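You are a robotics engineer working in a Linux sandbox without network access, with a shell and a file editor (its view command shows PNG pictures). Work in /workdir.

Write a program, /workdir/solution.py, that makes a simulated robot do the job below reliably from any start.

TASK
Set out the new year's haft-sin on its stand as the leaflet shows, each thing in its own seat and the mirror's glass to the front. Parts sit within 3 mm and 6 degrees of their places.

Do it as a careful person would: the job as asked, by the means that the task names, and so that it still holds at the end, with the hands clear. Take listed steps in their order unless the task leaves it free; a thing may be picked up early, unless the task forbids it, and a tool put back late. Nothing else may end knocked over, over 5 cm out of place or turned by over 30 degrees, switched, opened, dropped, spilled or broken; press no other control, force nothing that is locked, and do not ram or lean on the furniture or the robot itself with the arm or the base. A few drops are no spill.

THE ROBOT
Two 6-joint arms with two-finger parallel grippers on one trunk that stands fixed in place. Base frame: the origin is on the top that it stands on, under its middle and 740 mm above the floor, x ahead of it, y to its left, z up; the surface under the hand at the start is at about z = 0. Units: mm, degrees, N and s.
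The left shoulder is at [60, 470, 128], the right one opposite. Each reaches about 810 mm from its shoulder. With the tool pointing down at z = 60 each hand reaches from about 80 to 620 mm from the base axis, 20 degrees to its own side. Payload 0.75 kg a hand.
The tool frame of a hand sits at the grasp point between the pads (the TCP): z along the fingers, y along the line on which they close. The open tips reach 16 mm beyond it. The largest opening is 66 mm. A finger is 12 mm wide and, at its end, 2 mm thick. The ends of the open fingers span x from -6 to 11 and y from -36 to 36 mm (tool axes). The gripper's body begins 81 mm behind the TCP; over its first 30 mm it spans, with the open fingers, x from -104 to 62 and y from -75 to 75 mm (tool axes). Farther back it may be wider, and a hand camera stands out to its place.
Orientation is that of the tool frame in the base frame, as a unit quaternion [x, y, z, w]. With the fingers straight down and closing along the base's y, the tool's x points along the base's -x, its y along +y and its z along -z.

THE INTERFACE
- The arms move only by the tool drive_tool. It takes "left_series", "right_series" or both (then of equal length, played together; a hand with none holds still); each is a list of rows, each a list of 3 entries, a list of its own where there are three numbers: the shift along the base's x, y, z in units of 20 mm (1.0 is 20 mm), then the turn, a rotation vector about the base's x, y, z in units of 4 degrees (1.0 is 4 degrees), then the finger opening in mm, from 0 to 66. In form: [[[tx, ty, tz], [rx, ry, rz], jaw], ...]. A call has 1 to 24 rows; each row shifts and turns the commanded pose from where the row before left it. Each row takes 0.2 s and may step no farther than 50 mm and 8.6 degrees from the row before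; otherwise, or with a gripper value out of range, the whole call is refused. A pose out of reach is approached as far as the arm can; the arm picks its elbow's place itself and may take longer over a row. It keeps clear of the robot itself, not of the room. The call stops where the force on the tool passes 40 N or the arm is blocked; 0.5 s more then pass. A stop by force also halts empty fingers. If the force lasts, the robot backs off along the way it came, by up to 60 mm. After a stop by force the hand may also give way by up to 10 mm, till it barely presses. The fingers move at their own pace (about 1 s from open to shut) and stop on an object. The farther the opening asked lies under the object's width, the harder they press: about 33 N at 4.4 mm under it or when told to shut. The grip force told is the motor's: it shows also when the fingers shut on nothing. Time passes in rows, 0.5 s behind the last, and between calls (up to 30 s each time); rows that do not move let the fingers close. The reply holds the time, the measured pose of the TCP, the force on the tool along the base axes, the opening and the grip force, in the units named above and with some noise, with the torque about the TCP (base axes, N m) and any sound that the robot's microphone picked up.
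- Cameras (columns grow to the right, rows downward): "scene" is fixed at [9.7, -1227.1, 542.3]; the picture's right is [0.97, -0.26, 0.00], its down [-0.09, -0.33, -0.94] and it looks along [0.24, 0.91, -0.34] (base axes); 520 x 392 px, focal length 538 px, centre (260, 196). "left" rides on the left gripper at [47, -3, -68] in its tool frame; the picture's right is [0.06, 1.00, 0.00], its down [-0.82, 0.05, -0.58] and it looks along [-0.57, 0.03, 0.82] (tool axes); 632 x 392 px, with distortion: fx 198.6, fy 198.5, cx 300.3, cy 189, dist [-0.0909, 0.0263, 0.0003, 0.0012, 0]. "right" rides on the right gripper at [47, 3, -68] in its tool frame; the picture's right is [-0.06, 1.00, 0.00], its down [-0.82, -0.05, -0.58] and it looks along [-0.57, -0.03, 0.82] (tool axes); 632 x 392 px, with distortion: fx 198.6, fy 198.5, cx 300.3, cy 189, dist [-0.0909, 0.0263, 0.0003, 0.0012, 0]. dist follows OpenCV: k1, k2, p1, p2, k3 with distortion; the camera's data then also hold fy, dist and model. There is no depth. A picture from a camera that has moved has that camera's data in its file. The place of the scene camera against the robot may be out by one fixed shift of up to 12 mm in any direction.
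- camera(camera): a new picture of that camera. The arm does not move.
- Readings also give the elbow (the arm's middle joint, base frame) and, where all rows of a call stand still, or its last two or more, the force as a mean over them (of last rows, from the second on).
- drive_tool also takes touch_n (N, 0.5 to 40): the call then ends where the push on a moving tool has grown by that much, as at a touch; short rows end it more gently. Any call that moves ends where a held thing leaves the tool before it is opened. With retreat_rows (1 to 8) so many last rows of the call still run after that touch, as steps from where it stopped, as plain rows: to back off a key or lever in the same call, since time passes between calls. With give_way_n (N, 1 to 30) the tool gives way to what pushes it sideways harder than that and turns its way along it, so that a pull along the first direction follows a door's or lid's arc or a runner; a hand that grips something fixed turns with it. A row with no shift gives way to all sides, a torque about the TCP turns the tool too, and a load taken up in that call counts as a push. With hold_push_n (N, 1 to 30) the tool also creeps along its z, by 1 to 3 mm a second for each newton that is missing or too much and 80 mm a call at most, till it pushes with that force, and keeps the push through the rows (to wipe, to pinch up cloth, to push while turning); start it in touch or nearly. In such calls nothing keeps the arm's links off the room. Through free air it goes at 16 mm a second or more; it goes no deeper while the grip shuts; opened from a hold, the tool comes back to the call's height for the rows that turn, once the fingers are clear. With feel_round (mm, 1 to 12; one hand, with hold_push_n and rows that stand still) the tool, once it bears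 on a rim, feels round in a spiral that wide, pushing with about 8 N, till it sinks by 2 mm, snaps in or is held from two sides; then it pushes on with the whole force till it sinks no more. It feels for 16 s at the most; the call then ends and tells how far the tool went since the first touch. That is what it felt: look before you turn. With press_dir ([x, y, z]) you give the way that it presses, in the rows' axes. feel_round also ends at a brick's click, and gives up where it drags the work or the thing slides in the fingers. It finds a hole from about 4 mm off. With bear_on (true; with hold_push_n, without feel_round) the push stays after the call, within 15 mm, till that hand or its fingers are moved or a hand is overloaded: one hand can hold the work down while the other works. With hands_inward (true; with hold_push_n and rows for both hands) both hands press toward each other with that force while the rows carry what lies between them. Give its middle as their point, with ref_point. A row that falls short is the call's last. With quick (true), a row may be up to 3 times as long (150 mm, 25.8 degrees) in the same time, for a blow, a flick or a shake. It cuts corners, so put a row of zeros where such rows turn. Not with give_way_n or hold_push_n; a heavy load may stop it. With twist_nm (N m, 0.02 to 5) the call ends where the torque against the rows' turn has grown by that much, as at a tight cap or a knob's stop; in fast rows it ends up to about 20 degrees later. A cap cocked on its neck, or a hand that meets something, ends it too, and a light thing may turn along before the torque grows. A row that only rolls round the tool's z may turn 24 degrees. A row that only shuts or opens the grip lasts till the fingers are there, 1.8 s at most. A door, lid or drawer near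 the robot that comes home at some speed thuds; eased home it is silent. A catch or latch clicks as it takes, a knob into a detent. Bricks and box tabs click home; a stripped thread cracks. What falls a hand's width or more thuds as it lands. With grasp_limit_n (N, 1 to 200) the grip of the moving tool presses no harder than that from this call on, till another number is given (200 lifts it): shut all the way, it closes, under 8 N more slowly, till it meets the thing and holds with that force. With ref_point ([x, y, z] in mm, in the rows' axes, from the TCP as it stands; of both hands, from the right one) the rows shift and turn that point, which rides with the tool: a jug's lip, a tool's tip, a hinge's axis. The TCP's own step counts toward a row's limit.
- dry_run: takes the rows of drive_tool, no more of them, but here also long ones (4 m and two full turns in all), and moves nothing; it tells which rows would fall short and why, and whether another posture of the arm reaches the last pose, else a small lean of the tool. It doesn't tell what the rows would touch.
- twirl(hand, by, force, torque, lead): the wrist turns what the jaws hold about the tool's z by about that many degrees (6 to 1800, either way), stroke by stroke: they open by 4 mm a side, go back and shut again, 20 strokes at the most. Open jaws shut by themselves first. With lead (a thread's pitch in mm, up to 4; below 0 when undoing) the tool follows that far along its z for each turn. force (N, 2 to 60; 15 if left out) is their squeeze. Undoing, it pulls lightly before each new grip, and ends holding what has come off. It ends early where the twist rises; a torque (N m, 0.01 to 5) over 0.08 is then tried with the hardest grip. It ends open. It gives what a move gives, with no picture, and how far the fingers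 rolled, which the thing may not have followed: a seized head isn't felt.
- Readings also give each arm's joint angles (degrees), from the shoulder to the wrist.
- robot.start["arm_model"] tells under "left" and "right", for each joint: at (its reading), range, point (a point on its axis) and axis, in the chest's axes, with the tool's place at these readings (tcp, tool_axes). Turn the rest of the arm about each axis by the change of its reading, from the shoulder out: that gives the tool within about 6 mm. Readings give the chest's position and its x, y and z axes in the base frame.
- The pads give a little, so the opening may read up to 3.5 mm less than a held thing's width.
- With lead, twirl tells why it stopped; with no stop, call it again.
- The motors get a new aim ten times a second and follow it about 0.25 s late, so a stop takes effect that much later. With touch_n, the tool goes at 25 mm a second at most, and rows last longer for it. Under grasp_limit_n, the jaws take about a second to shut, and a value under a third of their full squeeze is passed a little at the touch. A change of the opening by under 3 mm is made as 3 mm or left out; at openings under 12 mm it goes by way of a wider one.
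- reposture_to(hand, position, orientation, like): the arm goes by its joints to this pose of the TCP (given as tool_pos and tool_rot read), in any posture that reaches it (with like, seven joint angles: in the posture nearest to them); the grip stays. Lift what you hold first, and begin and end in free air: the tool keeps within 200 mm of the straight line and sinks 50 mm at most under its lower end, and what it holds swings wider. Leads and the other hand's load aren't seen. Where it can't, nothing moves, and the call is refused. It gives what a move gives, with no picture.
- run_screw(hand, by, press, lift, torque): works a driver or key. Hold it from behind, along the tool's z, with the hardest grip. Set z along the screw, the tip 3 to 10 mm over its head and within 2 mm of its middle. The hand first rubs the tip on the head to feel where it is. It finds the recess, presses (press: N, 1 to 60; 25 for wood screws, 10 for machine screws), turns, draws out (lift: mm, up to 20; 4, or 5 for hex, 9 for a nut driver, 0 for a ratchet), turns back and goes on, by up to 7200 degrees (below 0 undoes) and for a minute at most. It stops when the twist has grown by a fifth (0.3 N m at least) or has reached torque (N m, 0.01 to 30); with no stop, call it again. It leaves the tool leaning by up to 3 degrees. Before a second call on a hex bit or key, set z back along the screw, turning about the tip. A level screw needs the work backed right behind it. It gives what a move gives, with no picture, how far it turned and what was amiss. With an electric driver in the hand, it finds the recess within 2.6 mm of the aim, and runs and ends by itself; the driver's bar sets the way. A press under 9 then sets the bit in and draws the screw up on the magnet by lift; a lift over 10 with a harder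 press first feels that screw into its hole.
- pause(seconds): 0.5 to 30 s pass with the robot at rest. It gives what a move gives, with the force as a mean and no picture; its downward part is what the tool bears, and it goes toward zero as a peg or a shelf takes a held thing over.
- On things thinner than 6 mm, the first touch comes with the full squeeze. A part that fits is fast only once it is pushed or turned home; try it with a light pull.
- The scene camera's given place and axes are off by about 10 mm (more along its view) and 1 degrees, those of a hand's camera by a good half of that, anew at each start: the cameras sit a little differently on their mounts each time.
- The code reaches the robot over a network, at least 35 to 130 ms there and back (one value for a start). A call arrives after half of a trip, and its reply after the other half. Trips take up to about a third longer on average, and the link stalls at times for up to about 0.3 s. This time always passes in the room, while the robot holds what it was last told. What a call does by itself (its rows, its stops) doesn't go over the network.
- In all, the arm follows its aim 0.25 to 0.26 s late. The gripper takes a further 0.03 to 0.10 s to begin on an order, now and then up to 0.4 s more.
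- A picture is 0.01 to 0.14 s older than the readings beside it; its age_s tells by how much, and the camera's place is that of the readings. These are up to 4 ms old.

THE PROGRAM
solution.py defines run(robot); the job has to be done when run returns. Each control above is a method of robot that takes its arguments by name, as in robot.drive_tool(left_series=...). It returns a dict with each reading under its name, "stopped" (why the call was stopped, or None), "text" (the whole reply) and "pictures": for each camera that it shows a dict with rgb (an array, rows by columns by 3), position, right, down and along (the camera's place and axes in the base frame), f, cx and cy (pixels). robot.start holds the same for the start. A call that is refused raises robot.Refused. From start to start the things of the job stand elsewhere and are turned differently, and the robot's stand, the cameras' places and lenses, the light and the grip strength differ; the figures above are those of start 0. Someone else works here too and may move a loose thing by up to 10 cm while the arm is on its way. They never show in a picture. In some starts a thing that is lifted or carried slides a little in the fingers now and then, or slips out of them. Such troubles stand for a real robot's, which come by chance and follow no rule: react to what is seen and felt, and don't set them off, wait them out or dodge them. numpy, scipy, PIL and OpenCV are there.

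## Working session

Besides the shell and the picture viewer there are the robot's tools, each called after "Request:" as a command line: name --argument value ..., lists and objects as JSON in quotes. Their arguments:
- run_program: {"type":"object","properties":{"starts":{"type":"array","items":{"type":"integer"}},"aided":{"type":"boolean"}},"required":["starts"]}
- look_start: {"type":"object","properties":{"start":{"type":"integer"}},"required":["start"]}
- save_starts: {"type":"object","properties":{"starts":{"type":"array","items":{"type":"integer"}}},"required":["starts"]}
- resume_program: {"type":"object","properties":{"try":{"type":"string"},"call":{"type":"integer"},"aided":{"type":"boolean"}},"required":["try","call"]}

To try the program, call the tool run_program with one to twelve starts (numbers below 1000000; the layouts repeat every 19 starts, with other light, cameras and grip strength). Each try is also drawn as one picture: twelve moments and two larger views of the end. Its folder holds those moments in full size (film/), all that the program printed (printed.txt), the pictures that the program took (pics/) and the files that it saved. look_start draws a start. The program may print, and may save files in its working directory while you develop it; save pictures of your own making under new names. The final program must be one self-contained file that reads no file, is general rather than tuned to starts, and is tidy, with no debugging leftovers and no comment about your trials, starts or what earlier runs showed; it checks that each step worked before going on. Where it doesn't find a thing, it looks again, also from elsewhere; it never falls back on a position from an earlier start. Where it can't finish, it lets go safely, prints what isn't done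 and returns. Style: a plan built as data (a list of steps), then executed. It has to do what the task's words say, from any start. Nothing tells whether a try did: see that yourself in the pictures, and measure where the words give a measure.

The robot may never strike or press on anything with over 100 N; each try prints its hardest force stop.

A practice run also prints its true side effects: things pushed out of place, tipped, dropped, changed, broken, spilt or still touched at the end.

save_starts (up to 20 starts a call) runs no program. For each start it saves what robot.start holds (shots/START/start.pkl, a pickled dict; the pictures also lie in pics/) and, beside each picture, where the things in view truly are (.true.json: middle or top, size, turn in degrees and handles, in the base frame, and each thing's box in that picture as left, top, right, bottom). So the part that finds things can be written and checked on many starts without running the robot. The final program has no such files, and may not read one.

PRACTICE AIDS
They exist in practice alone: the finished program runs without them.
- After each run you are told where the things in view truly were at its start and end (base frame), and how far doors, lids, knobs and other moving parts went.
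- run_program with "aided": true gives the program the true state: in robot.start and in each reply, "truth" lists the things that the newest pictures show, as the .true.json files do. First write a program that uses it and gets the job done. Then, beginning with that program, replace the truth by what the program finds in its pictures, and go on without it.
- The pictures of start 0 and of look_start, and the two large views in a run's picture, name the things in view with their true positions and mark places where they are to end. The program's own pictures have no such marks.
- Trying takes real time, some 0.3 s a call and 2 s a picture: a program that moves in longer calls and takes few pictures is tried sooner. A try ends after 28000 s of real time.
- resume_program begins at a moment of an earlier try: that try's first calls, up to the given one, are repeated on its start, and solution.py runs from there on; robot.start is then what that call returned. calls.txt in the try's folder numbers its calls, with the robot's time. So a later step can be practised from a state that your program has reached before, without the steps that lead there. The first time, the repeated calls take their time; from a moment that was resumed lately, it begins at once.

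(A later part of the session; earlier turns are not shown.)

View /workdir/runs/062_start218/film.png

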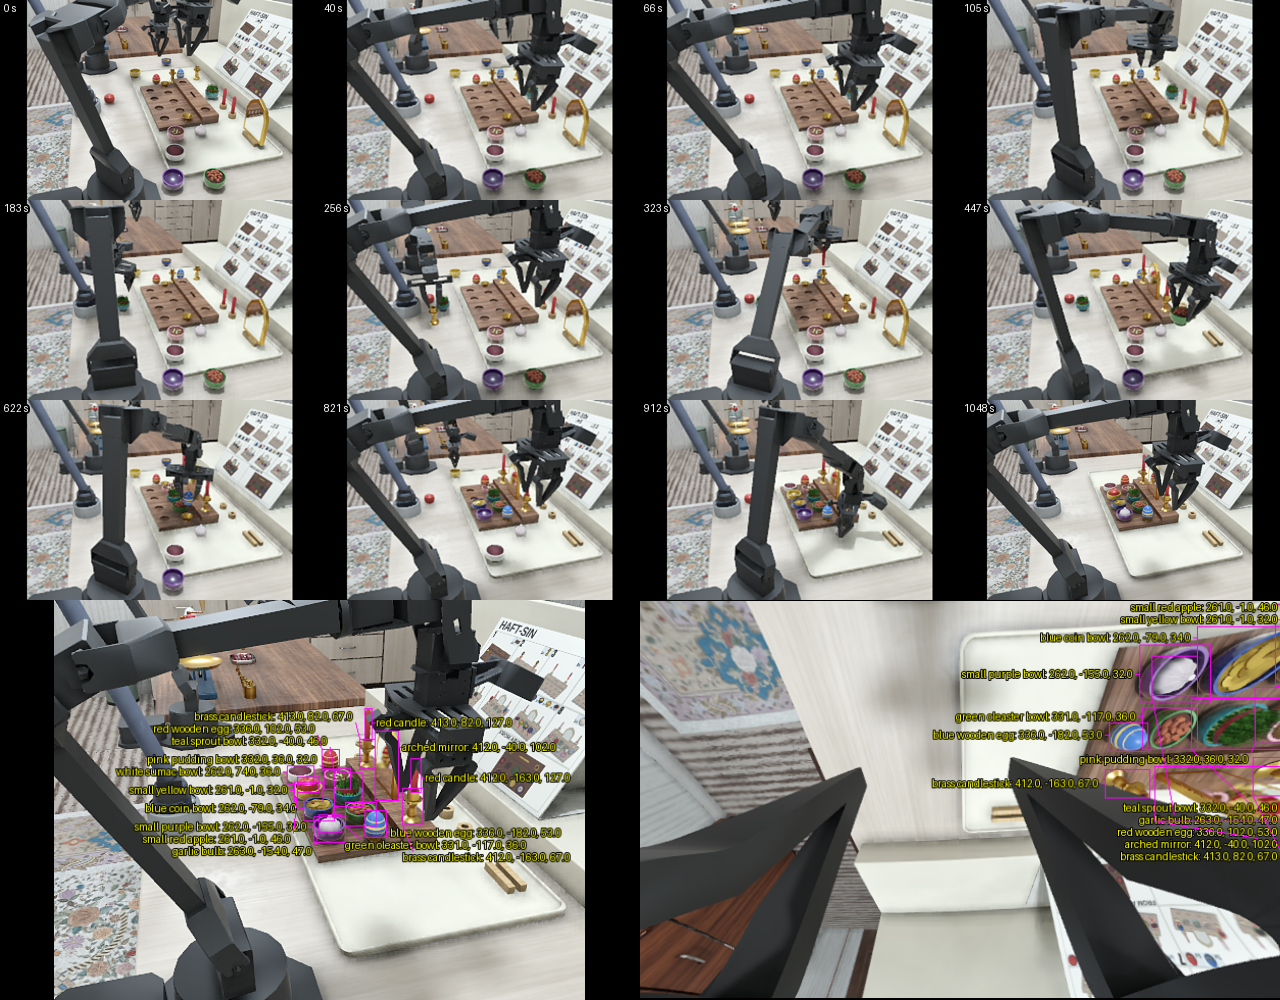

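View /workdir/v/end.png

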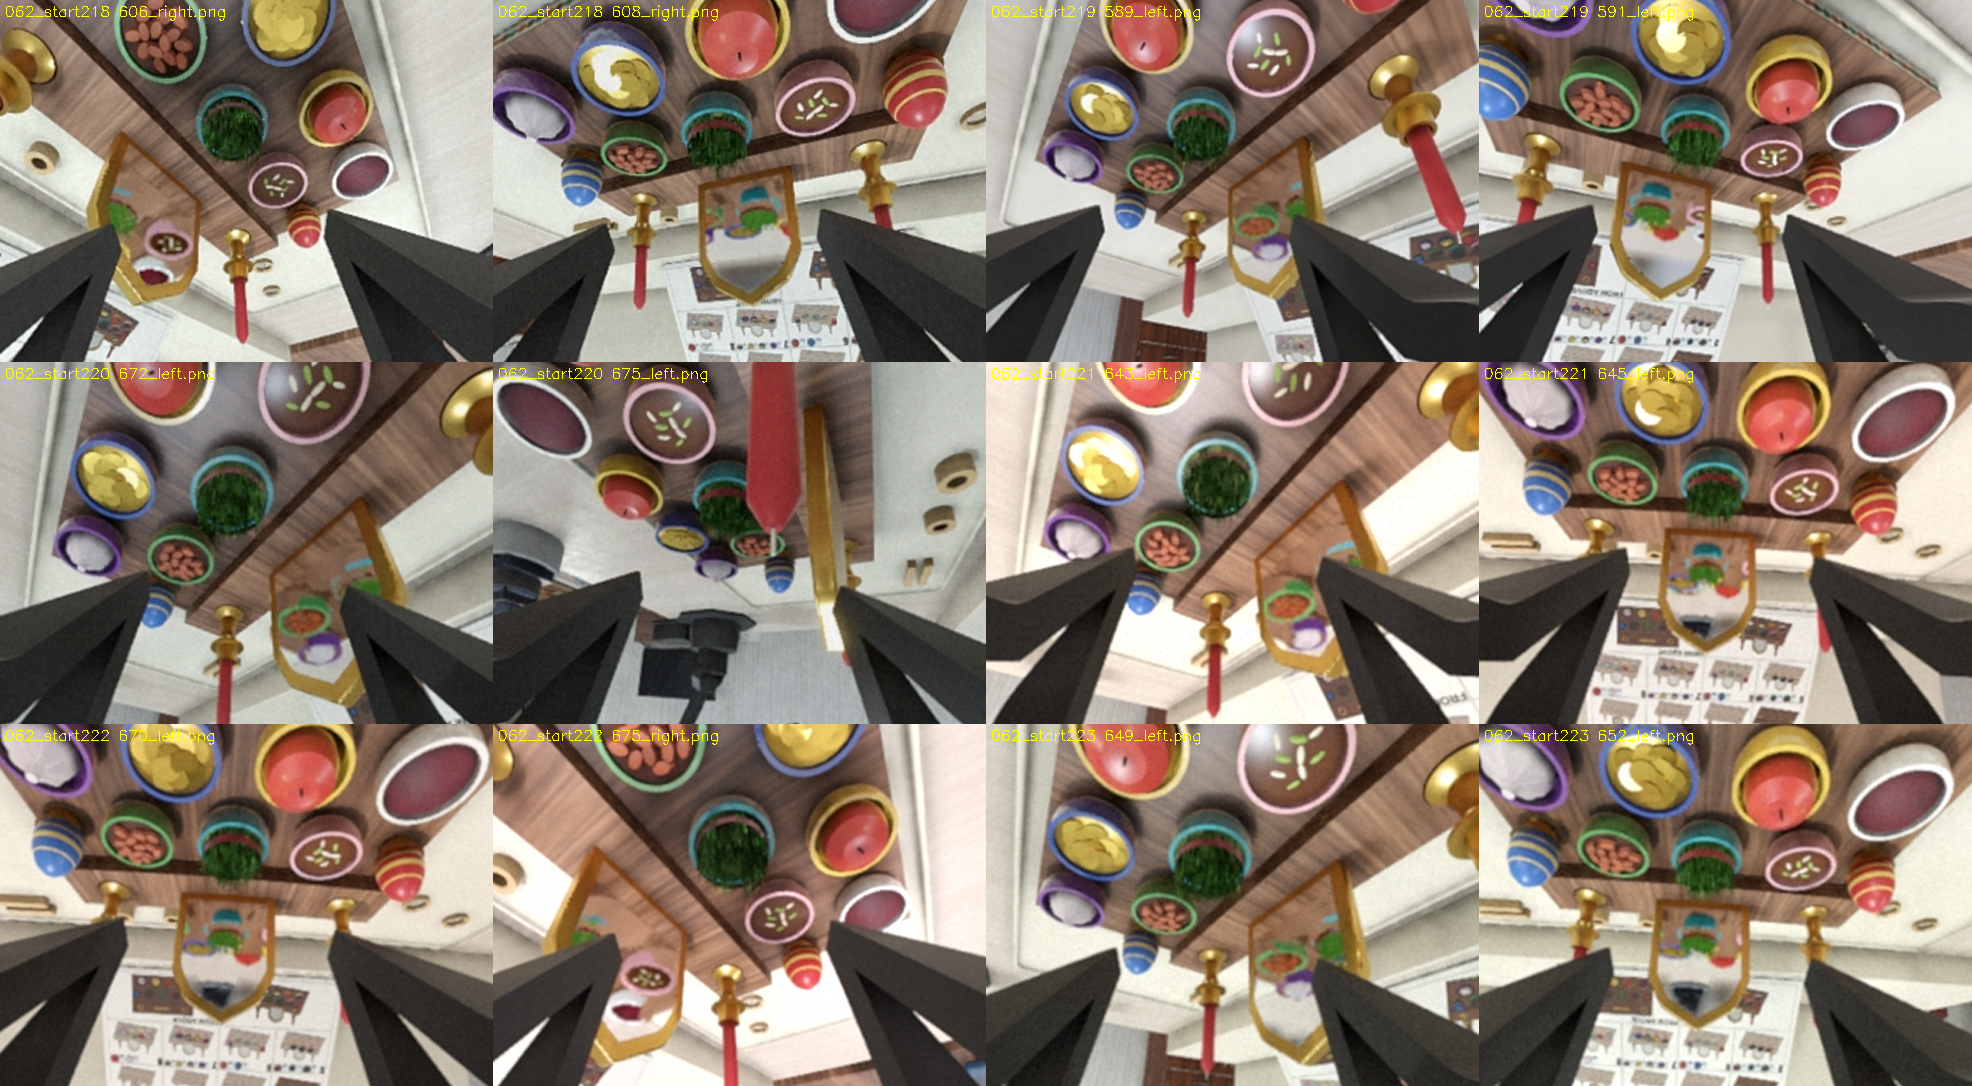

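```bash
cd /workdir && grep -nE "truth|open\(|imread|imwrite|pickle|start [0-9]|trial|debug|TODO" solution.py | head; grep -n "^import\|^from" solution.py; wc -l solution.py; python -m pyflakes solution.py 2>&1 | head
```

```text
2022:            trial = copy.copy(self)
2023:            trial.things = [t for t in self.things if t not in others]
2024:            return bool(trial.choose(thing, seat, direct=True))
8:import copy
9:import itertools
10:from contextlib import suppress
11:from dataclasses import dataclass, field, replace
12:from functools import lru_cache
14:import cv2
15:import numpy as np
16:from scipy.optimize import least_squares
17:from scipy.spatial.transform import Rotation
2137 solution.py
python3.13: No module named pyflakes
```

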